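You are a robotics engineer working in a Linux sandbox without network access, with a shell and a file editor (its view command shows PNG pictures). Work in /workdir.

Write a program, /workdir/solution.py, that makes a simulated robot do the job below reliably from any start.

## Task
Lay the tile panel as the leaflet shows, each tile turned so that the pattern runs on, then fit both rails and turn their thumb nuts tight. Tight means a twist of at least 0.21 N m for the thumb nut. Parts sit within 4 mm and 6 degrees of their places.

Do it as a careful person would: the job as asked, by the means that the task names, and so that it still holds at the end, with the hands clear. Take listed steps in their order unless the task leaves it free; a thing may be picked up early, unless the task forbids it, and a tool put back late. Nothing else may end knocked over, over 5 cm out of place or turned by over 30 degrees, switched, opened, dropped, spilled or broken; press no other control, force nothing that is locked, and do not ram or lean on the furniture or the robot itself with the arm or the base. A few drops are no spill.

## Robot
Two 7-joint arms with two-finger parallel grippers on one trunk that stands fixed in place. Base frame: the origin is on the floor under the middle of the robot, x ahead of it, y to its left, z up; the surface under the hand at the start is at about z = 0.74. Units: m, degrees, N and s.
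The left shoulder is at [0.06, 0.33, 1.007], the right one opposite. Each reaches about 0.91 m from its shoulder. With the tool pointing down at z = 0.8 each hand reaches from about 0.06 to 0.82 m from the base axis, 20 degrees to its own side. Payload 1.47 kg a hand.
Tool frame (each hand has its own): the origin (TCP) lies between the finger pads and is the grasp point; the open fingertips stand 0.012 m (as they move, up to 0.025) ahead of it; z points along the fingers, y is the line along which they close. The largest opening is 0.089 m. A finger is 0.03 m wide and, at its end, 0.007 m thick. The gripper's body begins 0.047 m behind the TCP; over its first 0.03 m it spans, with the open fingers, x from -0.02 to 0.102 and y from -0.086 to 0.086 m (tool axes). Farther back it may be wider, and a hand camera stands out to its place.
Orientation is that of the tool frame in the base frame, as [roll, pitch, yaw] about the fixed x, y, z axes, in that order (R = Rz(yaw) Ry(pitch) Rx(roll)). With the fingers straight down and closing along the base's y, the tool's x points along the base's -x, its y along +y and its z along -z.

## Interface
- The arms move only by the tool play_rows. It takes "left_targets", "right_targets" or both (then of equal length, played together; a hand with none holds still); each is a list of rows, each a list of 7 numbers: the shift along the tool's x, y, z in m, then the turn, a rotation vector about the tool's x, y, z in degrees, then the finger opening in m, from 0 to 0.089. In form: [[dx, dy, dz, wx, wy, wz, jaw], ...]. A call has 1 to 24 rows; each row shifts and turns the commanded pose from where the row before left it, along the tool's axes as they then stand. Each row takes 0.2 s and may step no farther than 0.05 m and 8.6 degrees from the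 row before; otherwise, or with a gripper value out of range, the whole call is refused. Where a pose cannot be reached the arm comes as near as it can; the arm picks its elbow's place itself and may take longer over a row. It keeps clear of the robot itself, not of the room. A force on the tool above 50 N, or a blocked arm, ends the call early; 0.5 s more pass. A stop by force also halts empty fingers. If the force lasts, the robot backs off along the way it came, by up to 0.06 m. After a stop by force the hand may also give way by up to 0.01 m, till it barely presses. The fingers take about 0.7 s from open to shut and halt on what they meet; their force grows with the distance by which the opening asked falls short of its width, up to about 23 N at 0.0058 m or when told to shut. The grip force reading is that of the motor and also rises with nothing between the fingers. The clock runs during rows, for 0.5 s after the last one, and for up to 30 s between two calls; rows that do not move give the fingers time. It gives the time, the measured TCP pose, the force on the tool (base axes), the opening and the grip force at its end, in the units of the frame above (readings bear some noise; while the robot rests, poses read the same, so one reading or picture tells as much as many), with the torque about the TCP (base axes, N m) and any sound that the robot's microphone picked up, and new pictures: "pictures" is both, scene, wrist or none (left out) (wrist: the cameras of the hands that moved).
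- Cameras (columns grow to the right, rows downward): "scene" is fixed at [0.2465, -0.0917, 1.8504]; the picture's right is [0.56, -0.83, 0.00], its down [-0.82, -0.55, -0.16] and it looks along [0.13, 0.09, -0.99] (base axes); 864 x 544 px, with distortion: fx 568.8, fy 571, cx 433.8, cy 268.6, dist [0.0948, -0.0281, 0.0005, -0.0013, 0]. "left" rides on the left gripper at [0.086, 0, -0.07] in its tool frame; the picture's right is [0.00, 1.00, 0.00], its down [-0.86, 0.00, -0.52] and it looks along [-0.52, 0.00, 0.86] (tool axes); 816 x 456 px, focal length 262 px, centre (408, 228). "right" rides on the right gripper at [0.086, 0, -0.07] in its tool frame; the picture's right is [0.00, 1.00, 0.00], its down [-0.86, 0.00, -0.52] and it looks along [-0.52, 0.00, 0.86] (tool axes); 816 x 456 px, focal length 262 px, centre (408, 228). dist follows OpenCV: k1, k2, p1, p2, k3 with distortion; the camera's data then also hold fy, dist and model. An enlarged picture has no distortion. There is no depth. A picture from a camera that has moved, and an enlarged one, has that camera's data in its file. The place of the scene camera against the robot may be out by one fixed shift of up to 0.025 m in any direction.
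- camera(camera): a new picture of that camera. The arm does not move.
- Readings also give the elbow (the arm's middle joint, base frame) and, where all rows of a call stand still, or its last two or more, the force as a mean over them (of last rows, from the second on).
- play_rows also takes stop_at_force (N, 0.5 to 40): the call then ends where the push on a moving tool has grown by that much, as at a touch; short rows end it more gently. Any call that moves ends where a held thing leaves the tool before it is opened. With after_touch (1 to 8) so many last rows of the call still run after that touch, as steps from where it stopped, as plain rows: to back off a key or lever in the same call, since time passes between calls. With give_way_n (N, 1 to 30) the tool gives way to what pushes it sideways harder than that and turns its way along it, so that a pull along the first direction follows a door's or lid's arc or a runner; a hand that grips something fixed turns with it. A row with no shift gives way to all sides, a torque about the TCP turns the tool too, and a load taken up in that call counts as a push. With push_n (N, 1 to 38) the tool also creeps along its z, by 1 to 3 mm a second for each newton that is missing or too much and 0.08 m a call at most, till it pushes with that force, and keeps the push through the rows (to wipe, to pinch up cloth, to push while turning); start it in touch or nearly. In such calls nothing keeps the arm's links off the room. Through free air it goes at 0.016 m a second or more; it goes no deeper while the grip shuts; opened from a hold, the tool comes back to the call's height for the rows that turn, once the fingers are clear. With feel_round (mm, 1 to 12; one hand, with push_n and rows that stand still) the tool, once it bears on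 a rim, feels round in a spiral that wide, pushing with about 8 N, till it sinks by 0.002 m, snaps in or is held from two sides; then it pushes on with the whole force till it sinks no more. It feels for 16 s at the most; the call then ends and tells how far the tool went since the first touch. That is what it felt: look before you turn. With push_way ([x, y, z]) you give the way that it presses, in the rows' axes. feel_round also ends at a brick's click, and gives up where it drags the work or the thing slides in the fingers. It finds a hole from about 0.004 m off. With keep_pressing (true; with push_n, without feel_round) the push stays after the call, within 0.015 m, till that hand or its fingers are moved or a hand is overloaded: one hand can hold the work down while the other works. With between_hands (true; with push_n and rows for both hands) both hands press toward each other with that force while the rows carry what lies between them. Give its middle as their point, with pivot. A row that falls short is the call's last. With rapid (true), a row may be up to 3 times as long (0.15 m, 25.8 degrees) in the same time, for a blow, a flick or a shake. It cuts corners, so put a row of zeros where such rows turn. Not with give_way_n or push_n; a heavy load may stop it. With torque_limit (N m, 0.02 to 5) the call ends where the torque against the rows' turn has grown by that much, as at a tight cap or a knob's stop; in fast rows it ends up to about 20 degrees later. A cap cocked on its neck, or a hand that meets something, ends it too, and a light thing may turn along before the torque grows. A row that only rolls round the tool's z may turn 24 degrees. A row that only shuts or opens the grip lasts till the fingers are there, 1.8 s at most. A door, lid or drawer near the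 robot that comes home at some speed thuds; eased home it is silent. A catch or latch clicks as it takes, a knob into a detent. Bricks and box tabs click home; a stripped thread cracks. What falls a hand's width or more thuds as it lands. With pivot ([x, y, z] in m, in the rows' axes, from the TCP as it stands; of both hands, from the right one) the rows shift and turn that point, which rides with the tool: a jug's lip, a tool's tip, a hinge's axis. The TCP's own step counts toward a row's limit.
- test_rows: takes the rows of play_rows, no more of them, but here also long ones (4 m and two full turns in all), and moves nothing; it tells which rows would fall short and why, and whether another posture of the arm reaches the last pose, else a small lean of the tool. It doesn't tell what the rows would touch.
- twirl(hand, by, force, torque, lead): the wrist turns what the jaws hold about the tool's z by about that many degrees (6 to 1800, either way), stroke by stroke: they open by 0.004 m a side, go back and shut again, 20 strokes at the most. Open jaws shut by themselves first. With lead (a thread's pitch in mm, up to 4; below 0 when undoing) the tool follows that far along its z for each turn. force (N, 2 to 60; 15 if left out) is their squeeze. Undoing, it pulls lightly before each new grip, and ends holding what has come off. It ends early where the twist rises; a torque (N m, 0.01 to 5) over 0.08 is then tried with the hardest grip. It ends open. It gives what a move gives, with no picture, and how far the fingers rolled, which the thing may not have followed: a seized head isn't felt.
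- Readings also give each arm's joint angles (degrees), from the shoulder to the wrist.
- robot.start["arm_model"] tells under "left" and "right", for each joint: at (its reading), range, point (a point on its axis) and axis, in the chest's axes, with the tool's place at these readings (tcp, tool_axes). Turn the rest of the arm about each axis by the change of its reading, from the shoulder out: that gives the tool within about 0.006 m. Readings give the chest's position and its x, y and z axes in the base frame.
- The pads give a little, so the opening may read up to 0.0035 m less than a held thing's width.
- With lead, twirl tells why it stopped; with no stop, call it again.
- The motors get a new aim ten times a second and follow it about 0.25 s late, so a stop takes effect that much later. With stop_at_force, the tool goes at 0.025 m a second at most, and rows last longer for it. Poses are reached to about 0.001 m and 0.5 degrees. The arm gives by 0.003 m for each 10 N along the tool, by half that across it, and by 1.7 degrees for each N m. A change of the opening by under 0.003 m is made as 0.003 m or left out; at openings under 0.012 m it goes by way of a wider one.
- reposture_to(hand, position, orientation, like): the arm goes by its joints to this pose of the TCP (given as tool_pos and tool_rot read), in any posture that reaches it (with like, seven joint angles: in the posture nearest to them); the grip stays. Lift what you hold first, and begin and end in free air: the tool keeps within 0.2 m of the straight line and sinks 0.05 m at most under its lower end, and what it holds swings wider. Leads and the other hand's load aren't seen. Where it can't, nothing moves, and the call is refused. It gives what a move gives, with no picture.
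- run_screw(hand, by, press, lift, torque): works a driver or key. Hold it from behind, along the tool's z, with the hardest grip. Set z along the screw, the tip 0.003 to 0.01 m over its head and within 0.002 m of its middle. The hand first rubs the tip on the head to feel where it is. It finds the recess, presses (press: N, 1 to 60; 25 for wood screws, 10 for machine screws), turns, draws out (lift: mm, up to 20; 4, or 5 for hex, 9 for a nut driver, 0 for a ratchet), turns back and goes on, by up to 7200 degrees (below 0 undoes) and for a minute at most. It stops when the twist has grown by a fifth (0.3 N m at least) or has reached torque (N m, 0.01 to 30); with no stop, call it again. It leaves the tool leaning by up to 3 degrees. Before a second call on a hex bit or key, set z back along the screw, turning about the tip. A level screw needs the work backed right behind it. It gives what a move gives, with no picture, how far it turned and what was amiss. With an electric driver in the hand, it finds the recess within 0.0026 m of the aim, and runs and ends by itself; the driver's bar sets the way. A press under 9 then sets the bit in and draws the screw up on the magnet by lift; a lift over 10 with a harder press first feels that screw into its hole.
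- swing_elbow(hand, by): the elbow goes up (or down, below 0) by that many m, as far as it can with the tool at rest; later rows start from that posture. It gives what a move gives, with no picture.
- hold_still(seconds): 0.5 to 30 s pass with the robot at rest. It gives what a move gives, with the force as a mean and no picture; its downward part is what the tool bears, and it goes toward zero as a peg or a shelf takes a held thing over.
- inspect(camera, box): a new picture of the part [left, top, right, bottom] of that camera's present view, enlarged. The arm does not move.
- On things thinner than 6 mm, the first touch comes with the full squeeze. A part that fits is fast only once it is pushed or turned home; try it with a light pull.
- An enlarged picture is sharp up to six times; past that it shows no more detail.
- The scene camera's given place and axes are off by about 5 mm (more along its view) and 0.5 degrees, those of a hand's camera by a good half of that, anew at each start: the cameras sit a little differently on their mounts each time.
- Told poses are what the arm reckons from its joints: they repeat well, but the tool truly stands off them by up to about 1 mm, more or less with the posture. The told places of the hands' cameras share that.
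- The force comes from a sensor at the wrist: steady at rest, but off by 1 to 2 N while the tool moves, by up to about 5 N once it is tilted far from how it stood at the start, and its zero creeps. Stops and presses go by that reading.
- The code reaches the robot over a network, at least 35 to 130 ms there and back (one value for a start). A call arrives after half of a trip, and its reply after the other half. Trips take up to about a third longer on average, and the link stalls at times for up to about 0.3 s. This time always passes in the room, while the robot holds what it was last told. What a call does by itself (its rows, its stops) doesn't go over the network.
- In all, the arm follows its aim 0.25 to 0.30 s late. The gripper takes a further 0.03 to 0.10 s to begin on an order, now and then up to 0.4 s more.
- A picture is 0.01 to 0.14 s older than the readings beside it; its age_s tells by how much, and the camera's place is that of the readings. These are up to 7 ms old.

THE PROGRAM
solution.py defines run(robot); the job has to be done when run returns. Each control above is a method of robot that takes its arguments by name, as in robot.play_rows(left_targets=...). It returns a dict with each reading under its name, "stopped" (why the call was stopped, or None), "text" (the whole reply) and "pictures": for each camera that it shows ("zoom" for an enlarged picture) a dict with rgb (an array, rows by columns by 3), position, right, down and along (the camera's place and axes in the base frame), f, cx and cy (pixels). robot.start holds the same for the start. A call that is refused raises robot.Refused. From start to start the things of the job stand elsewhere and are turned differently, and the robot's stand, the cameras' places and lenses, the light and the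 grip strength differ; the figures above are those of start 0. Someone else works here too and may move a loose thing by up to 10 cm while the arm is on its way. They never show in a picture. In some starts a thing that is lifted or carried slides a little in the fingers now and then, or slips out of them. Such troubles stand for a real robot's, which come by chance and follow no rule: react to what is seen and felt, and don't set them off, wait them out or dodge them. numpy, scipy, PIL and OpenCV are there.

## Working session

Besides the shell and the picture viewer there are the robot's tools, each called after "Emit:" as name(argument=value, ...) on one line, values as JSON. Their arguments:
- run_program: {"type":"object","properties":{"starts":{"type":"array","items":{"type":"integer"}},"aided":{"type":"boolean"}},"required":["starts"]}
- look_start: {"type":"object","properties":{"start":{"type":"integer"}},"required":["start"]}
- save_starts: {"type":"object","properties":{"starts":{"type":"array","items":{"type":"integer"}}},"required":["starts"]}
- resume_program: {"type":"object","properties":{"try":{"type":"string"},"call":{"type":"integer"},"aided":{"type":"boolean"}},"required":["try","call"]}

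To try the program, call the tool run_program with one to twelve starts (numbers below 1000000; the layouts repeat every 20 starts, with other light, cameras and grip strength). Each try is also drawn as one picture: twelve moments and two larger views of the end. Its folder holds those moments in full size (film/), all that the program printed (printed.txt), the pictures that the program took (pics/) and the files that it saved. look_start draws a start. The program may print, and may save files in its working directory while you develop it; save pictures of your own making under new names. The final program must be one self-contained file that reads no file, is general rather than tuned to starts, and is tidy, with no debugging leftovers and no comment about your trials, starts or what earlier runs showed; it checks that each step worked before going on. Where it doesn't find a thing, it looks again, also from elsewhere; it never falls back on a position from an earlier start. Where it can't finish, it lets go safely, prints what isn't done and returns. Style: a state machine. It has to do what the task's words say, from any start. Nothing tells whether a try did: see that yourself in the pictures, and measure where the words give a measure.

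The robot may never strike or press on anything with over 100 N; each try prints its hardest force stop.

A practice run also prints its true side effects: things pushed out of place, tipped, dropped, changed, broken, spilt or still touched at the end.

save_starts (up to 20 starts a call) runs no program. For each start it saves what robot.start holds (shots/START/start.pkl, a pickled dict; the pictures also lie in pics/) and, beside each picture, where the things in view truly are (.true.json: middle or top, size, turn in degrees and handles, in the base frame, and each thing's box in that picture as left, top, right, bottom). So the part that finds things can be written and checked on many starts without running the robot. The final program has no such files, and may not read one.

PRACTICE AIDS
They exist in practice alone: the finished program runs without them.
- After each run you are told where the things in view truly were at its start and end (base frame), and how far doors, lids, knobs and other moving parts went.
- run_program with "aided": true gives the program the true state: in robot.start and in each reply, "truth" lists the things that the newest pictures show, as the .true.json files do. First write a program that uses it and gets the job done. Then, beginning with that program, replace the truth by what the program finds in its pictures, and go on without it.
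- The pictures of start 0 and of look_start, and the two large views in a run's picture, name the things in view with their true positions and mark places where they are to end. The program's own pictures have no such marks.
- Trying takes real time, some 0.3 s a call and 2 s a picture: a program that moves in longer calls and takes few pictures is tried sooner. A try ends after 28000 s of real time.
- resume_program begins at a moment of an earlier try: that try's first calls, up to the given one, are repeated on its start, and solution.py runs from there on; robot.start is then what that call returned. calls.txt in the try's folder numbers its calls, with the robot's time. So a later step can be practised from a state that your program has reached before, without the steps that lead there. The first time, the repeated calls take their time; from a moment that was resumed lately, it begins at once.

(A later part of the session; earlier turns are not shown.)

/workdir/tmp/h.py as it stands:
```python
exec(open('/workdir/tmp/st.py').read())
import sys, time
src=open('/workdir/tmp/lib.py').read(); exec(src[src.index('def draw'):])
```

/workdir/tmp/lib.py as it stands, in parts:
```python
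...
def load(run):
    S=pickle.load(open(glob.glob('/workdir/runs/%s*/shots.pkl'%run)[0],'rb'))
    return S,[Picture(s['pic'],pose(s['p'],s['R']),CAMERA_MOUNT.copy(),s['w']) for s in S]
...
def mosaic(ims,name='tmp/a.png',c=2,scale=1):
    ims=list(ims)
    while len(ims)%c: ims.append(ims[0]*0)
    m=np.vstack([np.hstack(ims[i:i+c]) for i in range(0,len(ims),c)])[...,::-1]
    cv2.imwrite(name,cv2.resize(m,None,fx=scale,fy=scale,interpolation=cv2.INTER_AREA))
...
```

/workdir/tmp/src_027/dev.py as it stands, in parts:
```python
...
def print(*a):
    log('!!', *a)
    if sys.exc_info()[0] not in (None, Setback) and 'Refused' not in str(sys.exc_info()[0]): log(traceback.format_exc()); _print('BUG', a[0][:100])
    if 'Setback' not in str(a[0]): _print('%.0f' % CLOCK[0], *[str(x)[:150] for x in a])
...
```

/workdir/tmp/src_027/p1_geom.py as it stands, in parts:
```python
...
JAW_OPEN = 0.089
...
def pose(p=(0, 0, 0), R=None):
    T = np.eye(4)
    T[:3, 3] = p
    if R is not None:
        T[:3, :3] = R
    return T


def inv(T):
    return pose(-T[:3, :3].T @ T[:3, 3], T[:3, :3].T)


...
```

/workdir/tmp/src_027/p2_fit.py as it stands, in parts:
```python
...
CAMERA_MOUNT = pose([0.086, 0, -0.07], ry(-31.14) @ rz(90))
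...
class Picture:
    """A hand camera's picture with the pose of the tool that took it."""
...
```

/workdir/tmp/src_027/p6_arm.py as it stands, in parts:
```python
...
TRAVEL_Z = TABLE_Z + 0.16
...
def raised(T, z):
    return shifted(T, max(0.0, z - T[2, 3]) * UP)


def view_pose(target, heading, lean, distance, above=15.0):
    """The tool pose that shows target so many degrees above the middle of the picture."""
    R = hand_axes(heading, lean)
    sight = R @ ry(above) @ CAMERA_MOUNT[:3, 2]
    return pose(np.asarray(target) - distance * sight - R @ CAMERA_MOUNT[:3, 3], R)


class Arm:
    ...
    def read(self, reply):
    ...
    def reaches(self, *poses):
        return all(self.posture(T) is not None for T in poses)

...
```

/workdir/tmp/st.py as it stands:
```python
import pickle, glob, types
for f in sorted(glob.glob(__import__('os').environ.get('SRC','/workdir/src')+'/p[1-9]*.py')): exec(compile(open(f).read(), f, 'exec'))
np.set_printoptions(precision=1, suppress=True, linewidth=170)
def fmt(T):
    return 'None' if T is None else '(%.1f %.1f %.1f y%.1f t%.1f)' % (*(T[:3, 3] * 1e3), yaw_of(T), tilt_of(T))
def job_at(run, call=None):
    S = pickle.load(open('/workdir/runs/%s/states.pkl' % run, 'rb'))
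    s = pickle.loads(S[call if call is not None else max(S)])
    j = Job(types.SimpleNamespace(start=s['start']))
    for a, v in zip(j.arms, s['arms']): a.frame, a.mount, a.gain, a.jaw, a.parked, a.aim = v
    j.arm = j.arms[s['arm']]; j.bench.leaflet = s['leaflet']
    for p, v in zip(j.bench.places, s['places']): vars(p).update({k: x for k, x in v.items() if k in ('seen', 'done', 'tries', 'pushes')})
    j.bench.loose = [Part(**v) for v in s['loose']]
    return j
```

Emit:
run_program(starts=[8,9,10,11,12,13,14,15,16,17,18,19], aided=false)

```text
start 8: the program ran to its end; ended at 1469 s after 747 calls; force stops 0; side effects: none; picture: runs/027_start8/film.png
truly, at the start (base frame, m): little red tile middle [0.486, 0.314, 0.76], turned -145.0 degrees; little blue tile middle [0.377, 0.226, 0.76], turned 126.0 degrees; little blue tile middle [0.306, 0.145, 0.76], turned -3.0 degrees; little red tile middle [0.268, -0.237, 0.76], turned -19.0 degrees; little blue tile middle [0.306, -0.333, 0.76], turned -92.0 degrees; little orange tile middle [0.28, -0.413, 0.76], turned 113.0 degrees; little orange tile middle [0.388, 0.145, 0.76], turned -92.0 degrees; little blue tile middle [0.388, -0.333, 0.76], turned 88.0 degrees; little blue tile middle [0.47, 0.145, 0.76], turned -3.0 degrees; little orange tile middle [0.47, -0.333, 0.76], turned 88.0 degrees; little orange tile middle [0.47, -0.245, 0.76], turned 178.0 degrees; little blue tile middle [0.445, 0.405, 0.748], turned 118.0 degrees; little red tile middle [0.272, 0.248, 0.76], turned -107.0 degrees; little blue tile middle [0.408, 0.313, 0.76], turned 84.0 degrees; little blue tile middle [0.388, -0.245, 0.76], turned -90.0 degrees; little red tile middle [0.406, -0.46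, 0.76], turned -27.0 degrees
truly, at the end (base frame, m): little red tile middle [0.352, 0.027, 0.772], turned 0.0 degrees; little blue tile middle [0.404, 0.027, 0.772], turned 0.0 degrees; little blue tile middle [0.454, 0.027, 0.772], turned 0.0 degrees; little red tile middle [0.354, -0.124, 0.772], turned 90.0 degrees; little blue tile middle [0.454, -0.124, 0.772], turned -180.0 degrees; little orange tile middle [0.403, -0.074, 0.772], turned 90.0 degrees; little orange tile middle [0.404, -0.024, 0.772], turned 0.0 degrees; little blue tile middle [0.505, -0.023, 0.772], turned -90.0 degrees; little blue tile middle [0.404, -0.124, 0.772], turned -180.0 degrees; little orange tile middle [0.454, -0.023, 0.772], turned -90.0 degrees; little orange tile middle [0.454, -0.073, 0.772], turned 180.0 degrees; little blue tile middle [0.353, -0.023, 0.772], turned 90.0 degrees; little red tile middle [0.504, -0.124, 0.772], turned 180.0 degrees; little blue tile middle [0.353, -0.073, 0.772], turned 90.0 degrees; little blue tile middle [0.505, -0.073, 0.772], turned -90.0 degrees; little red tile middle [0.504, 0.027, 0.772], turned -90.0 degrees
Setback in approach: the part is no longer where it was
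Setback in carry: the left arm did not arrive: stopped in row 1 (left hand): the held thing left the tool; the commanded pose is now the measured one
Setback in carry: the left arm did not arrive: stopped in row 8 (left hand): the held thing left the tool; the commanded pose is now the measured one
Setback in carry: the left arm did not arrive: stopped in row 5 (left hand): the held thing left the tool; the commanded pose is now the measured one
Setback in carry: the right arm did not arrive: stopped in row 4 (right hand): the held thing left the tool; the commanded pose is now the measured one
Setback in carry: the right arm did not arrive: stopped in row 1 (right hand): the held thing left the tool; the commanded pose is now the measured one
The panel is laid and fastened.

start 9: the program ran to its end; ended at 1391 s after 729 calls; force stops 0; side effects: none; picture: runs/027_start9/film.png
truly, at the start (base frame, m): little red tile middle [0.591, 0.49, 0.754], turned -92.0 degrees; little blue tile middle [0.517, 0.412, 0.76], turned -8.0 degrees; little blue tile middle [0.406, 0.245, 0.76], turned -3.0 degrees; little red tile middle [0.406, -0.145, 0.76], turned 1.0 degrees; little blue tile middle [0.383, -0.24, 0.76], turned 66.0 degrees; little orange tile middle [0.355, -0.315, 0.757], turned 90.0 degrees; little orange tile middle [0.488, 0.245, 0.76], turned -92.0 degrees; little blue tile middle [0.488, -0.233, 0.76], turned 88.0 degrees; little blue tile middle [0.595, 0.241, 0.76], turned -39.0 degrees; little orange tile middle [0.57, -0.233, 0.76], turned 88.0 degrees; little orange tile middle [0.57, -0.145, 0.76], turned 178.0 degrees; little blue tile middle [0.57, 0.333, 0.76], turned -94.0 degrees; little red tile middle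 [0.39, 0.331, 0.76], turned 169.0 degrees; little blue tile middle [0.497, 0.503, 0.748], turned 73.0 degrees; little blue tile middle [0.488, -0.145, 0.76], turned -90.0 degrees; little red tile middle [0.438, -0.335, 0.76], turned 14.0 degrees
truly, at the end (base frame, m): little red tile middle [0.453, 0.126, 0.772], turned 0.0 degrees; little blue tile middle [0.604, 0.026, 0.772], turned -90.0 degrees; little blue tile middle [0.604, 0.076, 0.772], turned -90.0 degrees; little red tile middle [0.453, -0.026, 0.772], turned 90.0 degrees; little blue tile middle [0.554, -0.025, 0.772], turned 180.0 degrees; little orange tile middle [0.504, 0.026, 0.772], turned 90.0 degrees; little orange tile middle [0.554, 0.076, 0.772], turned -90.0 degrees; little blue tile middle [0.503, -0.025, 0.772], turned 180.0 degrees; little blue tile middle [0.452, 0.076, 0.772], turned 90.0 degrees; little orange tile middle [0.554, 0.025, 0.772], turned 180.0 degrees; little orange tile middle [0.503, 0.076, 0.772], turned 0.0 degrees; little blue tile middle [0.503, 0.126, 0.772], turned 0.0 degrees; little red tile middle [0.604, 0.126, 0.772], turned -90.0 degrees; little blue tile middle [0.554, 0.126, 0.772], turned 0.0 degrees; little blue tile middle [0.452, 0.025, 0.772], turned 90.0 degrees; little red tile middle [0.604, -0.025, 0.772], turned 180.0 degrees
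Setback in carry: the left arm did not arrive: stopped in row 9 (left hand): the held thing left the tool; the commanded pose is now the measured one
Setback in carry: the right arm did not arrive: stopped in row 4 (right hand): the held thing left the tool; the commanded pose is now the measured one
Setback in carry: the right arm did not arrive: stopped in row 4 (right hand): the held thing left the tool; the commanded pose is now the measured one
Setback in carry: the right arm did not arrive: stopped in row 6 (right hand): the held thing left the tool; the commanded pose is now the measured one
The panel is laid and fastened.

start 10: the program ran to its end; ended at 1559 s after 808 calls; force stops 0; side effects: none; picture: runs/027_start10/film.png
truly, at the start (base frame, m): little red tile middle [0.371, 0.357, 0.76], turned 55.0 degrees; little blue tile middle [0.485, 0.202, 0.76], turned -92.0 degrees; little blue tile middle [0.406, 0.145, 0.76], turned -3.0 degrees; little red tile middle [0.411, -0.214, 0.76], turned 0.0 degrees; little blue tile middle [0.408, -0.346, 0.76], turned 69.0 degrees; little orange tile middle [0.406, -0.421, 0.76], turned -91.0 degrees; little orange tile middle [0.562, 0.133, 0.76], turned 13.0 degrees; little blue tile middle [0.438, -0.49, 0.755], turned 86.0 degrees; little blue tile middle [0.666, 0.141, 0.76], turned -46.0 degrees; little orange tile middle [0.57, -0.333, 0.76], turned 88.0 degrees; little orange tile middle [0.553, -0.215, 0.76], turned -2.0 degrees; little blue tile middle [0.64, 0.39, 0.756], turned -45.0 degrees; little red tile middle [0.484, 0.404, 0.748], turned 101.0 degrees; little blue tile middle [0.379, 0.235, 0.76], turned -158.0 degrees; little blue tile middle [0.488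, -0.245, 0.76], turned -90.0 degrees; little red tile middle [0.573, -0.417, 0.76], turned 30.0 degrees
truly, at the end (base frame, m): little red tile middle [0.605, 0.026, 0.772], turned -90.0 degrees; little blue tile middle [0.453, -0.024, 0.772], turned 90.0 degrees; little blue tile middle [0.504, 0.026, 0.772], turned 0.0 degrees; little red tile middle [0.604, -0.124, 0.772], turned 180.0 degrees; little blue tile middle [0.605, -0.074, 0.772], turned -90.0 degrees; little orange tile middle [0.554, -0.024, 0.772], turned -90.0 degrees; little orange tile middle [0.504, -0.075, 0.772], turned 90.0 degrees; little blue tile middle [0.605, -0.024, 0.772], turned -90.0 degrees; little blue tile middle [0.453, -0.074, 0.772], turned 90.0 degrees; little orange tile middle [0.554, -0.074, 0.772], turned -180.0 degrees; little orange tile middle [0.503, -0.024, 0.772], turned 0.0 degrees; little blue tile middle [0.504, -0.125, 0.772], turned 180.0 degrees; little red tile middle [0.453, 0.026, 0.772], turned 0.0 degrees; little blue tile middle [0.554, 0.027, 0.772], turned 0.0 degrees; little blue tile middle [0.554, -0.125, 0.772], turned 180.0 degrees; little red tile middle [0.453, -0.125, 0.772], turned 90.0 degrees
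Setback in approach: the part is no longer where it was
Setback in carry: the right arm did not arrive: stopped in row 24 (right hand): the held thing left the tool; the commanded pose is now the measured one
Setback in carry: the right arm did not arrive: stopped in row 4 (right hand): the held thing left the tool; the commanded pose is now the measured one
The panel is laid and fastened.

start 11: the program ran to its end; ended at 1489 s after 767 calls; force stops 0; side effects: none; picture: runs/027_start11/film.png
truly, at the start (base frame, m): little red tile middle [0.323, 0.311, 0.76], turned 159.0 degrees; little blue tile middle [0.336, 0.441, 0.755], turned 72.0 degrees; little blue tile middle [0.356, 0.195, 0.76], turned -3.0 degrees; little red tile middle [0.344, -0.188, 0.76], turned 111.0 degrees; little blue tile middle [0.356, -0.283, 0.76], turned -92.0 degrees; little orange tile middle [0.388, -0.365, 0.76], turned 79.0 degrees; little orange tile middle [0.462, 0.195, 0.76], turned -159.0 degrees; little blue tile middle [0.438, -0.283, 0.76], turned 88.0 degrees; little blue tile middle [0.666, 0.319, 0.755], turned -167.0 degrees; little orange tile middle [0.52, -0.283, 0.76], turned 88.0 degrees; little orange tile middle [0.541, -0.172, 0.76], turned 39.0 degrees; little blue tile middle [0.567, 0.362, 0.76], turned 138.0 degrees; little red tile middle [0.569, 0.219, 0.76], turned 73.0 degrees; little blue tile middle [0.438, 0.371, 0.76], turned 88.0 degrees; little blue tile middle [0.437, -0.18, 0.76], turned -20.0 degrees; little red tile middle [0.49, -0.392, 0.76], turned -159.0 degrees
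truly, at the end (base frame, m): little red tile middle [0.554, 0.076, 0.772], turned -90.0 degrees; little blue tile middle [0.554, 0.026, 0.772], turned -90.0 degrees; little blue tile middle [0.504, 0.076, 0.772], turned 0.0 degrees; little red tile middle [0.554, -0.074, 0.772], turned -180.0 degrees; little blue tile middle [0.554, -0.024, 0.772], turned -90.0 degrees; little orange tile middle [0.504, 0.026, 0.772], turned -90.0 degrees; little orange tile middle [0.453, 0.026, 0.772], turned 0.0 degrees; little blue tile middle [0.504, -0.075, 0.772], turned -180.0 degrees; little blue tile middle [0.403, -0.025, 0.772], turned 90.0 degrees; little orange tile middle [0.504, -0.024, 0.772], turned -180.0 degrees; little orange tile middle [0.453, -0.025, 0.772], turned 90.0 degrees; little blue tile middle [0.403, 0.025, 0.772], turned 90.0 degrees; little red tile middle [0.403, 0.076, 0.772], turned 0.0 degrees; little blue tile middle [0.453, 0.076, 0.772], turned 0.0 degrees; little blue tile middle [0.454, -0.075, 0.772], turned -180.0 degrees; little red tile middle [0.403, -0.075, 0.772], turned 90.0 degrees
Setback in lay_tile: the tile does not reach the plate
Setback in carry: the right arm did not arrive: stopped in row 4 (right hand): the held thing left the tool; the commanded pose is now the measured one
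Setback in carry: the right arm did not arrive: stopped in row 11 (right hand): the held thing left the tool; the commanded pose is now the measured one
Setback in carry: the right arm did not arrive: stopped in row 21 (right hand): the held thing left the tool; the commanded pose is now the measured one
The panel is laid and fastened.

start 12: the program ran to its end; ended at 1505 s after 745 calls; force stops 0; side effects: none; picture: runs/027_start12/film.png
truly, at the start (base frame, m): little red tile middle [0.356, 0.421, 0.76], turned -89.0 degrees; little blue tile middle [0.438, 0.333, 0.76], turned -178.0 degrees; little blue tile middle [0.378, 0.24, 0.76], turned -72.0 degrees; little red tile middle [0.356, -0.145, 0.76], turned 1.0 degrees; little blue tile middle [0.513, -0.254, 0.76], turned 61.0 degrees; little orange tile middle [0.345, -0.359, 0.76], turned 178.0 degrees; little orange tile middle [0.316, 0.511, 0.748], turned -31.0 degrees; little blue tile middle [0.438, -0.233, 0.76], turned 88.0 degrees; little blue tile middle [0.469, 0.257, 0.76], turned 60.0 degrees; little orange tile middle [0.669, -0.287, 0.754], turned -95.0 degrees; little orange tile middle [0.535, -0.165, 0.76], turned -135.0 degrees; little blue tile middle [0.52, 0.333, 0.76], turned -94.0 degrees; little red tile middle [0.487, 0.503, 0.748], turned 3.0 degrees; little blue tile middle [0.354, 0.333, 0.76], turned 153.0 degrees; little blue tile middle [0.438, -0.145, 0.76], turned -90.0 degrees; little red tile middle [0.438, -0.321, 0.76], turned -93.0 degrees
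truly, at the end (base frame, m): little red tile middle [0.554, 0.126, 0.772], turned -90.0 degrees; little blue tile middle [0.504, 0.126, 0.772], turned 0.0 degrees; little blue tile middle [0.554, 0.026, 0.772], turned -90.0 degrees; little red tile middle [0.554, -0.024, 0.772], turned 180.0 degrees; little blue tile middle [0.403, 0.025, 0.772], turned 90.0 degrees; little orange tile middle [0.504, 0.026, 0.772], turned 180.0 degrees; little orange tile middle [0.504, 0.076, 0.772], turned -90.0 degrees; little blue tile middle [0.504, -0.025, 0.772], turned -180.0 degrees; little blue tile middle [0.453, 0.126, 0.772], turned 0.0 degrees; little orange tile middle [0.454, 0.025, 0.772], turned 90.0 degrees; little orange tile middle [0.454, 0.075, 0.772], turned 0.0 degrees; little blue tile middle [0.403, 0.075, 0.772], turned 90.0 degrees; little red tile middle [0.403, -0.025, 0.772], turned 89.0 degrees; little blue tile middle [0.554, 0.076, 0.772], turned -90.0 degrees; little blue tile middle [0.453, -0.025, 0.772], turned 180.0 degrees; little red tile middle [0.403, 0.125, 0.772], turned 0.0 degrees
Setback in carry: the left arm did not arrive: stopped in row 4 (left hand): the held thing left the tool; the commanded pose is now the measured one
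Setback in carry: the left arm did not arrive: stopped in row 13 (left hand): the held thing left the tool; the commanded pose is now the measured one
Setback in carry: the right arm did not arrive: stopped in row 4 (right hand): the held thing left the tool; the commanded pose is now the measured one
Setback in drag: the fingers did not meet the part
The panel is laid and fastened.

start 13: the program ran to its end; ended at 1453 s after 784 calls; force stops 0; side effects: none; picture: runs/027_start13/film.png
truly, at the start (base frame, m): little red tile middle [0.306, 0.421, 0.76], turned -89.0 degrees; little blue tile middle [0.459, 0.474, 0.759], turned 102.0 degrees; little blue tile middle [0.315, 0.257, 0.76], turned -163.0 degrees; little red tile middle [0.282, -0.155, 0.76], turned -160.0 degrees; little blue tile middle [0.306, -0.233, 0.76], turned -92.0 degrees; little orange tile middle [0.266, -0.364, 0.76], turned -46.0 degrees; little orange tile middle [0.615, 0.373, 0.755], turned 81.0 degrees; little blue tile middle [0.388, -0.233, 0.76], turned 88.0 degrees; little blue tile middle [0.494, 0.247, 0.76], turned -5.0 degrees; little orange tile middle [0.615, -0.252, 0.755], turned 13.0 degrees; little orange tile middle [0.445, -0.141, 0.76], turned -145.0 degrees; little blue tile middle [0.486, 0.356, 0.76], turned -146.0 degrees; little red tile middle [0.313, 0.346, 0.76], turned 95.0 degrees; little blue tile middle [0.359, 0.499, 0.754], turned 42.0 degrees; little blue tile middle [0.257, -0.07, 0.758], turned 179.0 degrees; little red tile middle [0.461, -0.263, 0.76], turned -77.0 degrees
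truly, at the end (base frame, m): little red tile middle [0.505, 0.127, 0.772], turned -90.0 degrees; little blue tile middle [0.404, 0.127, 0.772], turned 0.0 degrees; little blue tile middle [0.504, 0.076, 0.772], turned -90.0 degrees; little red tile middle [0.504, -0.025, 0.772], turned 180.0 degrees; little blue tile middle [0.504, 0.026, 0.772], turned -90.0 degrees; little orange tile middle [0.404, 0.026, 0.772], turned 90.0 degrees; little orange tile middle [0.454, 0.027, 0.772], turned 180.0 degrees; little blue tile middle [0.453, -0.025, 0.772], turned 180.0 degrees; little blue tile middle [0.353, 0.077, 0.772], turned 90.0 degrees; little orange tile middle [0.404, 0.076, 0.772], turned -1.0 degrees; little orange tile middle [0.454, 0.077, 0.772], turned -90.0 degrees; little blue tile middle [0.403, -0.025, 0.772], turned 179.0 degrees; little red tile middle [0.354, 0.127, 0.772], turned 0.0 degrees; little blue tile middle [0.454, 0.127, 0.772], turned 0.0 degrees; little blue tile middle [0.353, 0.026, 0.772], turned 90.0 degrees; little red tile middle [0.352, -0.024, 0.772], turned 90.0 degrees
Setback in grasp: the fingers shut at 0.0 mm
Setback in carry: the right arm did not arrive: stopped in row 24 (right hand): the held thing left the tool; the commanded pose is now the measured one
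Setback in carry: the right arm did not arrive: stopped in row 4 (right hand): the held thing left the tool; the commanded pose is now the measured one
The panel is laid and fastened.

start 14: the program ran to its end; ended at 1316 s after 678 calls; force stops 0; side effects: none; picture: runs/027_start14/film.png
truly, at the start (base frame, m): little red tile middle [0.383, 0.512, 0.76], turned -28.0 degrees; little blue tile middle [0.478, 0.392, 0.76], turned 15.0 degrees; little blue tile middle [0.376, 0.276, 0.76], turned -164.0 degrees; little red tile middle [0.406, -0.095, 0.76], turned 1.0 degrees; little blue tile middle [0.357, -0.191, 0.758], turned 31.0 degrees; little orange tile middle [0.6, -0.336, 0.755], turned 96.0 degrees; little orange tile middle [0.476, 0.307, 0.76], turned -170.0 degrees; little blue tile middle [0.721, -0.222, 0.754], turned 36.0 degrees; little blue tile middle [0.56, 0.272, 0.76], turned -99.0 degrees; little orange tile middle [0.579, -0.193, 0.76], turned 177.0 degrees; little orange tile middle [0.57, -0.095, 0.76], turned 178.0 degrees; little blue tile middle [0.355, 0.432, 0.757], turned -177.0 degrees; little red tile middle [0.5, 0.508, 0.76], turned 64.0 degrees; little blue tile middle [0.583, 0.54, 0.756], turned -125.0 degrees; little blue tile middle [0.489, -0.122, 0.76], turned -89.0 degrees; little red tile middle [0.473, -0.187, 0.76], turned -87.0 degrees
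truly, at the end (base frame, m): little red tile middle [0.604, 0.177, 0.772], turned -90.0 degrees; little blue tile middle [0.605, 0.076, 0.772], turned -90.0 degrees; little blue tile middle [0.605, 0.126, 0.772], turned -90.0 degrees; little red tile middle [0.453, 0.176, 0.772], turned 0.0 degrees; little blue tile middle [0.554, 0.025, 0.772], turned 180.0 degrees; little orange tile middle [0.504, 0.126, 0.772], turned 0.0 degrees; little orange tile middle [0.555, 0.126, 0.772], turned -90.0 degrees; little blue tile middle [0.454, 0.075, 0.772], turned 90.0 degrees; little blue tile middle [0.554, 0.176, 0.772], turned 0.0 degrees; little orange tile middle [0.554, 0.076, 0.772], turned 180.0 degrees; little orange tile middle [0.504, 0.076, 0.772], turned 90.0 degrees; little blue tile middle [0.454, 0.126, 0.772], turned 90.0 degrees; little red tile middle [0.604, 0.025, 0.772], turned -180.0 degrees; little blue tile middle [0.504, 0.176, 0.772], turned 0.0 degrees; little blue tile middle [0.504, 0.026, 0.772], turned 180.0 degrees; little red tile middle [0.453, 0.024, 0.772], turned 90.0 degrees
The panel is laid and fastened.

start 15: the program ran to its end; ended at 1547 s after 789 calls; force stops 0; side effects: none; picture: runs/027_start15/film.png
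truly, at the start (base frame, m): little red tile middle [0.409, 0.287, 0.759], turned 41.0 degrees; little blue tile middle [0.583, 0.204, 0.76], turned 48.0 degrees; little blue tile middle [0.403, 0.102, 0.757], turned 176.0 degrees; little red tile middle [0.537, -0.286, 0.76], turned 52.0 degrees; little blue tile middle [0.598, -0.381, 0.76], turned 148.0 degrees; little orange tile middle [0.759, -0.406, 0.755], turned -96.0 degrees; little orange tile middle [0.491, 0.101, 0.76], turned -102.0 degrees; little blue tile middle [0.428, -0.5, 0.76], turned -105.0 degrees; little blue tile middle [0.593, 0.362, 0.748], turned -27.0 degrees; little orange tile middle [0.675, -0.537, 0.756], turned 49.0 degrees; little orange tile middle [0.633, -0.291, 0.76], turned 151.0 degrees; little blue tile middle [0.62, 0.113, 0.76], turned 30.0 degrees; little red tile middle [0.456, 0.183, 0.76], turned 179.0 degrees; little blue tile middle [0.494, 0.331, 0.757], turned -142.0 degrees; little blue tile middle [0.455, -0.374, 0.76], turned 105.0 degrees; little red tile middle [0.538, -0.471, 0.76], turned -93.0 degrees
truly, at the end (base frame, m): little red tile middle [0.654, -0.023, 0.772], turned -90.0 degrees; little blue tile middle [0.503, -0.074, 0.772], turned 90.0 degrees; little blue tile middle [0.604, -0.174, 0.772], turned 180.0 degrees; little red tile middle [0.654, -0.175, 0.772], turned -180.0 degrees; little blue tile middle [0.604, -0.023, 0.772], turned 0.0 degrees; little orange tile middle [0.554, -0.124, 0.772], turned 90.0 degrees; little orange tile middle [0.604, -0.124, 0.772], turned 180.0 degrees; little blue tile middle [0.654, -0.124, 0.772], turned -90.0 degrees; little blue tile middle [0.553, -0.175, 0.772], turned 180.0 degrees;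 little orange tile middle [0.554, -0.073, 0.772], turned 0.0 degrees; little orange tile middle [0.604, -0.074, 0.772], turned -90.0 degrees; little blue tile middle [0.503, -0.125, 0.772], turned 90.0 degrees; little red tile middle [0.503, -0.175, 0.772], turned 90.0 degrees; little blue tile middle [0.554, -0.023, 0.772], turned 0.0 degrees; little blue tile middle [0.654, -0.074, 0.772], turned -90.0 degrees; little red tile middle [0.503, -0.023, 0.772], turned 0.0 degrees
Setback in calibrate: it found no way there; nothing moved
Setback in approach: the part is no longer where it was
The panel is laid and fastened.

start 16: the program ran to its end; ended at 1376 s after 701 calls; force stops 0; side effects: none; picture: runs/027_start16/film.png
truly, at the start (base frame, m): little red tile middle [0.422, 0.405, 0.76], turned 180.0 degrees; little blue tile middle [0.394, 0.5, 0.748], turned -90.0 degrees; little blue tile middle [0.406, 0.245, 0.76], turned -3.0 degrees; little red tile middle [0.355, -0.091, 0.757], turned 83.0 degrees; little blue tile middle [0.453, -0.241, 0.76], turned -28.0 degrees; little orange tile middle [0.364, -0.304, 0.76], turned 104.0 degrees; little orange tile middle [0.488, 0.245, 0.76], turned -92.0 degrees; little blue tile middle [0.569, -0.321, 0.76], turned -99.0 degrees; little blue tile middle [0.632, 0.223, 0.76], turned -75.0 degrees; little orange tile middle [0.57, -0.233, 0.76], turned 88.0 degrees; little orange tile middle [0.554, -0.143, 0.76], turned 175.0 degrees; little blue tile middle [0.513, 0.4, 0.76], turned 156.0 degrees; little red tile middle [0.365, 0.324, 0.76], turned -21.0 degrees; little blue tile middle [0.57, 0.485, 0.756], turned 101.0 degrees; little blue tile middle [0.444, -0.122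, 0.76], turned 156.0 degrees; little red tile middle [0.5, -0.377, 0.758], turned 0.0 degrees
truly, at the end (base frame, m): little red tile middle [0.452, 0.125, 0.772], turned 0.0 degrees; little blue tile middle [0.604, 0.026, 0.772], turned -90.0 degrees; little blue tile middle [0.604, 0.076, 0.772], turned -90.0 degrees; little red tile middle [0.453, -0.025, 0.772], turned 90.0 degrees; little blue tile middle [0.553, -0.026, 0.772], turned -180.0 degrees; little orange tile middle [0.554, 0.026, 0.772], turned -180.0 degrees; little orange tile middle [0.554, 0.076, 0.772], turned -90.0 degrees; little blue tile middle [0.453, 0.075, 0.772], turned 90.0 degrees; little blue tile middle [0.503, 0.126, 0.772], turned 0.0 degrees; little orange tile middle [0.503, 0.075, 0.772], turned 0.0 degrees; little orange tile middle [0.503, 0.025, 0.772], turned 90.0 degrees; little blue tile middle [0.553, 0.126, 0.772], turned 0.0 degrees; little red tile middle [0.603, 0.126, 0.772], turned -90.0 degrees; little blue tile middle [0.452, 0.025, 0.772], turned 90.0 degrees; little blue tile middle [0.503, -0.025, 0.772], turned 180.0 degrees; little red tile middle [0.604, -0.026, 0.772], turned 180.0 degrees
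The panel is laid and fastened.

start 17: the program ran to its end; ended at 1366 s after 684 calls; force stops 0; side effects: none; picture: runs/027_start17/film.png
truly, at the start (base frame, m): little red tile middle [0.59, 0.303, 0.76], turned 89.0 degrees; little blue tile middle [0.454, 0.253, 0.76], turned 14.0 degrees; little blue tile middle [0.396, 0.159, 0.76], turned 112.0 degrees; little red tile middle [0.396, -0.232, 0.76], turned 81.0 degrees; little blue tile middle [0.374, -0.34, 0.76], turned 80.0 degrees; little orange tile middle [0.408, -0.438, 0.76], turned 8.0 degrees; little orange tile middle [0.488, 0.145, 0.76], turned -92.0 degrees; little blue tile middle [0.488, -0.333, 0.76], turned 88.0 degrees; little blue tile middle [0.719, 0.232, 0.748], turned 88.0 degrees; little orange tile middle [0.57, -0.333, 0.76], turned 88.0 degrees; little orange tile middle [0.57, -0.245, 0.76], turned 178.0 degrees; little blue tile middle [0.431, 0.41, 0.748], turned -61.0 degrees; little red tile middle [0.37, 0.235, 0.76], turned -90.0 degrees; little blue tile middle [0.576, 0.394, 0.755], turned 113.0 degrees; little blue tile middle [0.488, -0.245, 0.76], turned -90.0 degrees; little red tile middle [0.531, -0.414, 0.76], turned -101.0 degrees
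truly, at the end (base frame, m): little red tile middle [0.453, -0.124, 0.772], turned 90.0 degrees; little blue tile middle [0.503, 0.027, 0.772], turned 0.0 degrees; little blue tile middle [0.553, 0.026, 0.772], turned 0.0 degrees; little red tile middle [0.604, -0.125, 0.772], turned 180.0 degrees; little blue tile middle [0.604, -0.023, 0.772], turned -90.0 degrees; little orange tile middle [0.554, -0.024, 0.772], turned -90.0 degrees; little orange tile middle [0.504, -0.024, 0.772], turned 0.0 degrees; little blue tile middle [0.604, -0.073, 0.772], turned -90.0 degrees; little blue tile middle [0.453, -0.074, 0.772], turned 90.0 degrees; little orange tile middle [0.554, -0.074, 0.772], turned 180.0 degrees; little orange tile middle [0.504, -0.074, 0.772], turned 90.0 degrees; little blue tile middle [0.504, -0.124, 0.772], turned 180.0 degrees; little red tile middle [0.604, 0.027, 0.772], turned -90.0 degrees; little blue tile middle [0.454, -0.024, 0.772], turned 90.0 degrees; little blue tile middle [0.554, -0.124, 0.772], turned 180.0 degrees; little red tile middle [0.453, 0.026, 0.772], turned 0.0 degrees
The panel is laid and fastened.

start 18: the program ran to its end; ended at 1367 s after 777 calls; force stops 0; side effects: none; picture: runs/027_start18/film.png
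truly, at the start (base frame, m): little red tile middle [0.546, 0.398, 0.76], turned 131.0 degrees; little blue tile middle [0.627, 0.362, 0.76], turned 111.0 degrees; little blue tile middle [0.402, 0.193, 0.757], turned -108.0 degrees; little red tile middle [0.467, -0.239, 0.76], turned 2.0 degrees; little blue tile middle [0.554, -0.352, 0.76], turned 107.0 degrees; little orange tile middle [0.401, -0.417, 0.756], turned -96.0 degrees; little orange tile middle [0.483, 0.171, 0.76], turned 115.0 degrees; little blue tile middle [0.538, -0.283, 0.76], turned 88.0 degrees; little blue tile middle [0.62, 0.195, 0.76], turned -3.0 degrees; little orange tile middle [0.642, -0.314, 0.76], turned 109.0 degrees; little orange tile middle [0.62, -0.195, 0.76], turned 178.0 degrees; little blue tile middle [0.535, 0.276, 0.76], turned 96.0 degrees; little red tile middle [0.648, 0.444, 0.755], turned 28.0 degrees; little blue tile middle [0.444, 0.287, 0.76], turned 114.0 degrees; little blue tile middle [0.538, -0.195, 0.76], turned -90.0 degrees; little red tile middle [0.604, -0.441, 0.755], turned 157.0 degrees
truly, at the end (base frame, m): little red tile middle [0.654, 0.077, 0.772], turned -90.0 degrees; little blue tile middle [0.503, 0.026, 0.772], turned 90.0 degrees; little blue tile middle [0.604, 0.076, 0.772], turned 0.0 degrees; little red tile middle [0.654, -0.075, 0.772], turned -180.0 degrees; little blue tile middle [0.655, -0.025, 0.772], turned -90.0 degrees; little orange tile middle [0.604, -0.024, 0.772], turned 180.0 degrees; little orange tile middle [0.604, 0.026, 0.772], turned -90.0 degrees; little blue tile middle [0.554, -0.074, 0.772], turned 180.0 degrees; little blue tile middle [0.504, -0.025, 0.772], turned 90.0 degrees; little orange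 tile middle [0.554, -0.024, 0.772], turned 90.0 degrees; little orange tile middle [0.554, 0.026, 0.772], turned 0.0 degrees; little blue tile middle [0.554, 0.077, 0.772], turned 0.0 degrees; little red tile middle [0.504, 0.076, 0.772], turned 0.0 degrees; little blue tile middle [0.655, 0.026, 0.772], turned -90.0 degrees; little blue tile middle [0.604, -0.075, 0.772], turned 180.0 degrees; little red tile middle [0.503, -0.075, 0.772], turned 90.0 degrees
Setback in approach: the part is no longer where it was
Setback in examine_nut: no nut is where one seemed to be
Setback in examine_nut: no nut is where one seemed to be
Not done: the near nut

start 19: the program ran to its end; ended at 1526 s after 785 calls; force stops 0; side effects: none; picture: runs/027_start19/film.png
truly, at the start (base frame, m): little red tile middle [0.388, 0.448, 0.76], turned 44.0 degrees; little blue tile middle [0.47, 0.379, 0.76], turned 154.0 degrees; little blue tile middle [0.366, 0.25, 0.76], turned -119.0 degrees; little red tile middle [0.356, -0.077, 0.758], turned 8.0 degrees; little blue tile middle [0.406, -0.233, 0.76], turned -92.0 degrees; little orange tile middle [0.359, -0.307, 0.759], turned 38.0 degrees; little orange tile middle [0.488, 0.245, 0.76], turned -92.0 degrees; little blue tile middle [0.488, -0.233, 0.76], turned 88.0 degrees; little blue tile middle [0.57, 0.245, 0.76], turned -3.0 degrees; little orange tile middle [0.57, -0.233, 0.76], turned 88.0 degrees; little orange tile middle [0.57, -0.145, 0.76], turned 178.0 degrees; little blue tile middle [0.59, 0.321, 0.76], turned -46.0 degrees; little red tile middle [0.501, 0.492, 0.754], turned 88.0 degrees; little blue tile middle [0.58, 0.505, 0.748], turned 179.0 degrees; little blue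 tile middle [0.447, -0.14, 0.76], turned -105.0 degrees; little red tile middle [0.719, -0.231, 0.754], turned -95.0 degrees
truly, at the end (base frame, m): little red tile middle [0.604, 0.127, 0.772], turned -90.0 degrees; little blue tile middle [0.604, 0.025, 0.772], turned -90.0 degrees; little blue tile middle [0.605, 0.077, 0.772], turned -90.0 degrees; little red tile middle [0.605, -0.025, 0.772], turned -180.0 degrees; little blue tile middle [0.554, -0.024, 0.772], turned -180.0 degrees; little orange tile middle [0.554, 0.026, 0.772], turned -180.0 degrees; little orange tile middle [0.554, 0.076, 0.772], turned -90.0 degrees; little blue tile middle [0.453, 0.075, 0.772], turned 90.0 degrees; little blue tile middle [0.554, 0.126, 0.772], turned 0.0 degrees; little orange tile middle [0.503, 0.076, 0.772], turned 0.0 degrees; little orange tile middle [0.504, 0.026, 0.772], turned 90.0 degrees; little blue tile middle [0.453, 0.025, 0.772], turned 90.0 degrees; little red tile middle [0.453, -0.025, 0.772], turned 90.0 degrees; little blue tile middle [0.504, 0.126, 0.772], turned 0.0 degrees; little blue tile middle [0.504, -0.025, 0.772], turned 180.0 degrees; little red tile middle [0.453, 0.126, 0.772], turned 0.0 degrees
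Setback in approach: the part is no longer where it was
The panel is laid and fastened.
```

```bash
cd /workdir; ls runs/027_start18 runs/027_start18/film; ls runs/027_start18/pics | wc -l; python -c "
import cv2,glob
print(cv2.imread('runs/027_start18/film.png').shape)
for f in sorted(glob.glob('runs/027_start18/film/*'))[-3:]: print(f, getattr(cv2.imread(f),'shape',None))"; ls runs/027_start18/pics | tail -4; cat runs/027_start18/pics/$(ls runs/027_start18/pics | grep json | tail -1)
```

```text
runs/027_start18:
calls.txt
film
film.png
pics
printed.txt
solution.py

runs/027_start18/film:
00_0s.png
01_41s.png
02_94s.png
03_141s.png
04_201s.png
05_318s.png
06_443s.png
07_671s.png
08_789s.png
09_925s.png
10_1212s.png
11_1367s.png
222
(1000, 1280, 3)
runs/027_start18/film/09_925s.png (400, 640, 3)
runs/027_start18/film/10_1212s.png (400, 640, 3)
runs/027_start18/film/11_1367s.png (400, 640, 3)
830_zoom.json
830_zoom.png
835_zoom.json
835_zoom.png
{"position": [0.7076, -0.5811, 1.0949], "right": [-1.0, 0.0007, 0.0013], "down": [0.001, 0.9654, 0.2607], "along": [-0.0011, 0.2607, -0.9654], "f": 385.1, "cx": 408.0, "cy": 334.6, "age_s": 0.029}
```

View /workdir/runs/027_start18/film.png

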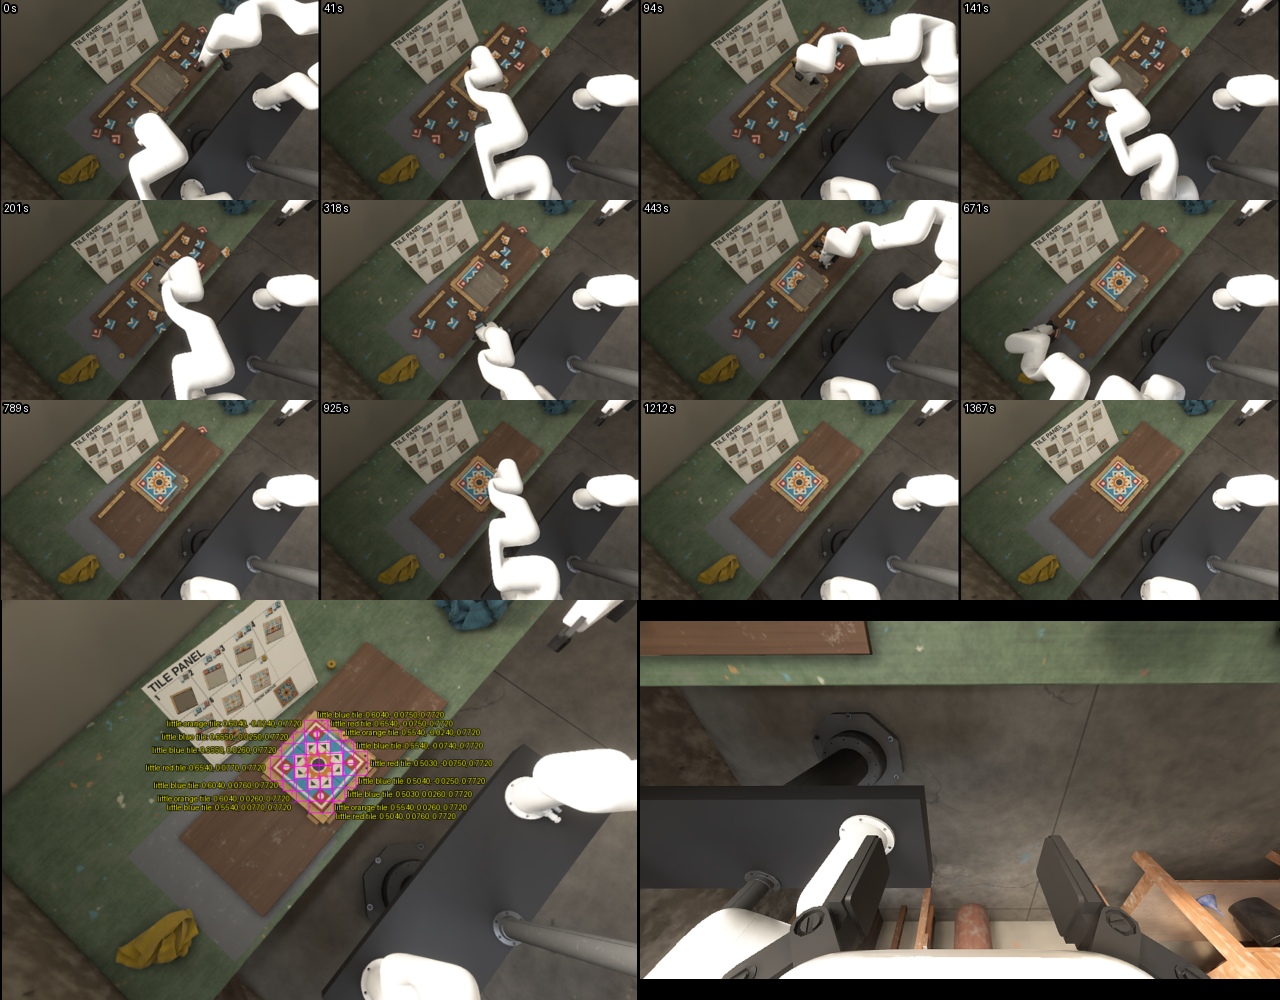

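```bash
cd /workdir && cat > tmp/f.py <<'EOF'
exec(open('/workdir/tmp/h.py').read())
import json
def fpics(run):
    fs=sorted(glob.glob('/workdir/runs/%s/pics/*.png'%run),key=lambda f:int(f.split('/')[-1].split('_')[0]))
    return [f for f in fs if not f.split('/')[-1].startswith('000_')]
def fpic(f,gain=1.0,jaw=JAW_OPEN):
    d=json.load(open(f[:-3]+'json')); rgb=cv2.imread(f)[...,::-1]
    U,_,V=np.linalg.svd(np.array([d['right'],d['down'],d['along']]).T); C=pose(d['position'],U@V)
    p=Picture(dict(rgb=rgb,f=d['f'],cx=d['cx'],cy=d['cy']),C@inv(CAMERA_MOUNT),CAMERA_MOUNT,jaw,gain); p.raw=rgb; p.name=f.split('/')[-1]
    return p
EOF
cat > tmp/c24.py <<'EOF'
exec(open('/workdir/tmp/f.py').read())
fs=fpics('027_start18')
for f in fs[-36:]:
    d=json.load(open(f[:-3]+'json')); 
    if d['f']>500: print(f.split('/')[-1],d['position'],d['along'],d['f'])
EOF
python tmp/c24.py
```

```text
655_zoom.png [0.6122, 0.439, 0.8878] [-0.517, 0.0022, -0.856] 1233.5
659_zoom.png [0.465, 0.5861, 0.8881] [0.0011, -0.518, -0.8554] 1237.6
663_zoom.png [0.4627, 0.5273, 0.8943] [0.0083, -0.523, -0.8523] 1202.9
671_zoom.png [0.5789, -0.0277, 0.8998] [0.0053, -0.5172, -0.8558] 1060.0
768_zoom.png [0.7694, -0.4275, 0.8878] [-0.0011, 0.5179, -0.8555] 1272.9
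```

```bash
cd /workdir && cat > tmp/c24.py <<'EOF'
exec(open('/workdir/tmp/f.py').read())
fs=fpics('027_start18')
print([f.split('/')[-1][:3] for f in fs[-36:]])
sel=[f for f in fs if int(f.split('/')[-1][:3]) in range(755,776)]
for f in sel: 
    d=json.load(open(f[:-3]+'json')); print(f.split('/')[-1],d['position'],d['along'],d['f'])
mosaic([fpic(f).raw for f in sel][:6],'tmp/a.png',3,0.55)
EOF
python tmp/c24.py; sed -n '/^70[0-9] /,/^72[5] /p' runs/027_start18/calls.txt | tr '\n' ';'
```

```text
['602', '621', '626', '633', '652', '655', '659', '663', '671', '704', '709', '714', '719', '724', '729', '734', '739', '744', '750', '755', '760', '765', '768', '773', '778', '783', '789', '794', '799', '804', '809', '814', '819', '824', '830', '835']
755_zoom.png [0.479, -0.5802, 1.0945] [-0.2618, 0.001, -0.9652] 385.1
760_zoom.png [0.7108, 0.5784, 1.0938] [-0.2661, 0.0021, -0.9639] 385.1
765_zoom.png [0.7092, -0.5806, 1.0943] [-0.2633, -0.0, -0.9647] 385.1
768_zoom.png [0.7694, -0.4275, 0.8878] [-0.0011, 0.5179, -0.8555] 1272.9
773_zoom.png [0.7698, -0.3412, 1.1252] [-0.2593, -0.0003, -0.9658] 385.1
700 1224.7 s reposture_to;701 1225.7 s play_rows;702 1225.8 s inspect;703 1227.9 s reposture_to;704 1228.9 s play_rows;705 1230.7 s reposture_to;706 1231.8 s play_rows;707 1231.8 s inspect;708 1238.7 s reposture_to;709 1240.1 s play_rows;710 1240.2 s inspect;711 1241.5 s play_rows;712 1243.1 s play_rows;713 1245.7 s reposture_to;714 1246.7 s play_rows;715 1246.8 s inspect;716 1250.0 s reposture_to;717 1251.8 s play_rows;718 1256.0 s reposture_to;719 1257.1 s play_rows;720 1257.2 s inspect;721 1262.4 s reposture_to;722 1263.4 s play_rows;723 1267.6 s reposture_to;724 1268.7 s play_rows;725 1268.7 s inspect;
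```

View /workdir/tmp/a.png

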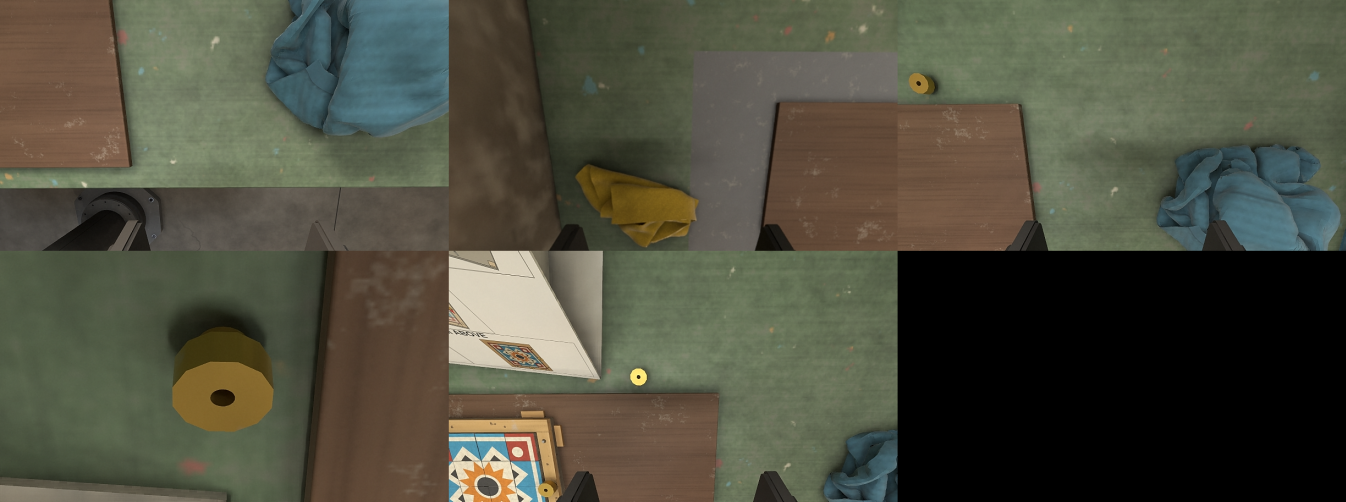

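```bash
cd /workdir && cat > tmp/c25.py <<'EOF'
exec(open('/workdir/tmp/f.py').read())
j=job_at('023_start82',657)
for a in j.arms: print(a.side,np.degrees(a.limits).round(0).tolist())
arm=j.arms[1]
for near in ([.77,-.29,.751],[.80,-.29,.751],[.75,-.55,.751],[.25,-.1,.751],[.25,-.45,.751]):
  for lean,above in ((0,-16),(0,15),(-15,0),(15,-16)):
    out=''
    for h in range(-180,180,45):
        T=view_pose(near,h,lean,0.2,above)
        out+=' %4d:%d%d'%(h,arm.reaches(T),arm.reaches(raised(T,TRAVEL_Z)))
    print(near,lean,above,out)
T=view_pose([.77,-.29,.751],180,0,0.2,-16); print(fmt(T))
EOF
python tmp/c25.py
```

```text
left [[-175.0, 175.0], [-116.0, 118.0], [-175.0, 175.0], [-3.0, 181.0], [-175.0, 175.0], [-95.0, 178.0], [-175.0, 175.0]]
right [[-175.0, 175.0], [-116.0, 118.0], [-175.0, 175.0], [-3.0, 181.0], [-175.0, 175.0], [-95.0, 178.0], [-175.0, 175.0]]
[0.77, -0.29, 0.751] 0 -16  -180:00 -135:11  -90:11  -45:00    0:00   45:00   90:10  135:11
[0.77, -0.29, 0.751] 0 15  -180:00 -135:00  -90:10  -45:11    0:11   45:11   90:11  135:00
[0.77, -0.29, 0.751] -15 0  -180:00 -135:11  -90:10  -45:00    0:00   45:00   90:00  135:11
[0.77, -0.29, 0.751] 15 -16  -180:00 -135:00  -90:10  -45:11    0:11   45:11   90:11  135:00
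[0.8, -0.29, 0.751] 0 -16  -180:00 -135:11  -90:00  -45:00    0:00   45:00   90:00  135:11
[0.8, -0.29, 0.751] 0 15  -180:00 -135:00  -90:00  -45:00    0:11   45:00   90:00  135:00
[0.8, -0.29, 0.751] -15 0  -180:00 -135:11  -90:00  -45:00    0:00   45:00   90:00  135:11
[0.8, -0.29, 0.751] 15 -16  -180:00 -135:00  -90:00  -45:00    0:10   45:00   90:00  135:00
[0.75, -0.55, 0.751] 0 -16  -180:11 -135:11  -90:00  -45:00    0:00   45:00   90:11  135:11
[0.75, -0.55, 0.751] 0 15  -180:00 -135:00  -90:10  -45:11    0:11   45:11   90:00  135:00
[0.75, -0.55, 0.751] -15 0  -180:11 -135:11  -90:00  -45:00    0:00   45:00   90:11  135:11
[0.75, -0.55, 0.751] 15 -16  -180:00 -135:00  -90:10  -45:11    0:11   45:10   90:00  135:00
[0.25, -0.1, 0.751] 0 -16  -180:11 -135:00  -90:11  -45:11    0:11   45:11   90:11  135:11
[0.25, -0.1, 0.751] 0 15  -180:11 -135:00  -90:11  -45:11    0:11   45:11   90:11  135:11
[0.25, -0.1, 0.751] -15 0  -180:11 -135:00  -90:11  -45:11    0:11   45:11   90:11  135:11
[0.25, -0.1, 0.751] 15 -16  -180:11 -135:00  -90:11  -45:11    0:11   45:11   90:11  135:11
[0.25, -0.45, 0.751] 0 -16  -180:01 -135:11  -90:11  -45:11    0:11   45:11   90:01  135:01
[0.25, -0.45, 0.751] 0 15  -180:11 -135:11  -90:11  -45:11    0:11   45:11   90:11  135:00
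[0.25, -0.45, 0.751] -15 0  -180:00 -135:11  -90:11  -45:11    0:11   45:11   90:01  135:00
[0.25, -0.45, 0.751] 15 -16  -180:11 -135:11  -90:01  -45:01    0:01   45:11   90:11  135:00
(709.4 -290.0 817.0 y0.0 t180.0)
```

```bash
cd /workdir && cat > tmp/ends.py <<'EOF'
exec(open('/workdir/tmp/f.py').read())
ims=[]
for d in sorted(glob.glob('/workdir/runs/%s*'%sys.argv[1]),key=lambda d:int(d.split('start')[1])):
    im=cv2.imread(sorted(glob.glob(d+'/film/*.png'))[-1])[...,::-1].astype(np.float32)
    r,g,b=np.moveaxis(im+4,-1,0)
    m=cv2.blur(np.float32((b>1.2*r)&(g>1.1*r)),(61,61))*cv2.blur(np.float32((r>1.4*g)&(b<.6*g)),(61,61))*cv2.blur(np.float32((b>150)&(r>150)),(61,61))
    y,x=np.unravel_index(m.argmax(),m.shape)
    c=cv2.getRectSubPix(im,(150,150),(float(x),float(y))); c=np.uint8(np.clip(cv2.resize(c,(330,330),interpolation=cv2.INTER_CUBIC),0,255)).copy()
    cv2.putText(c,d.split('start')[1],(5,22),0,0.8,(255,255,0),2); ims.append(c)
mosaic(ims,'tmp/a.png',4,1)
EOF
python tmp/ends.py 027
```

```text
(no output)
```

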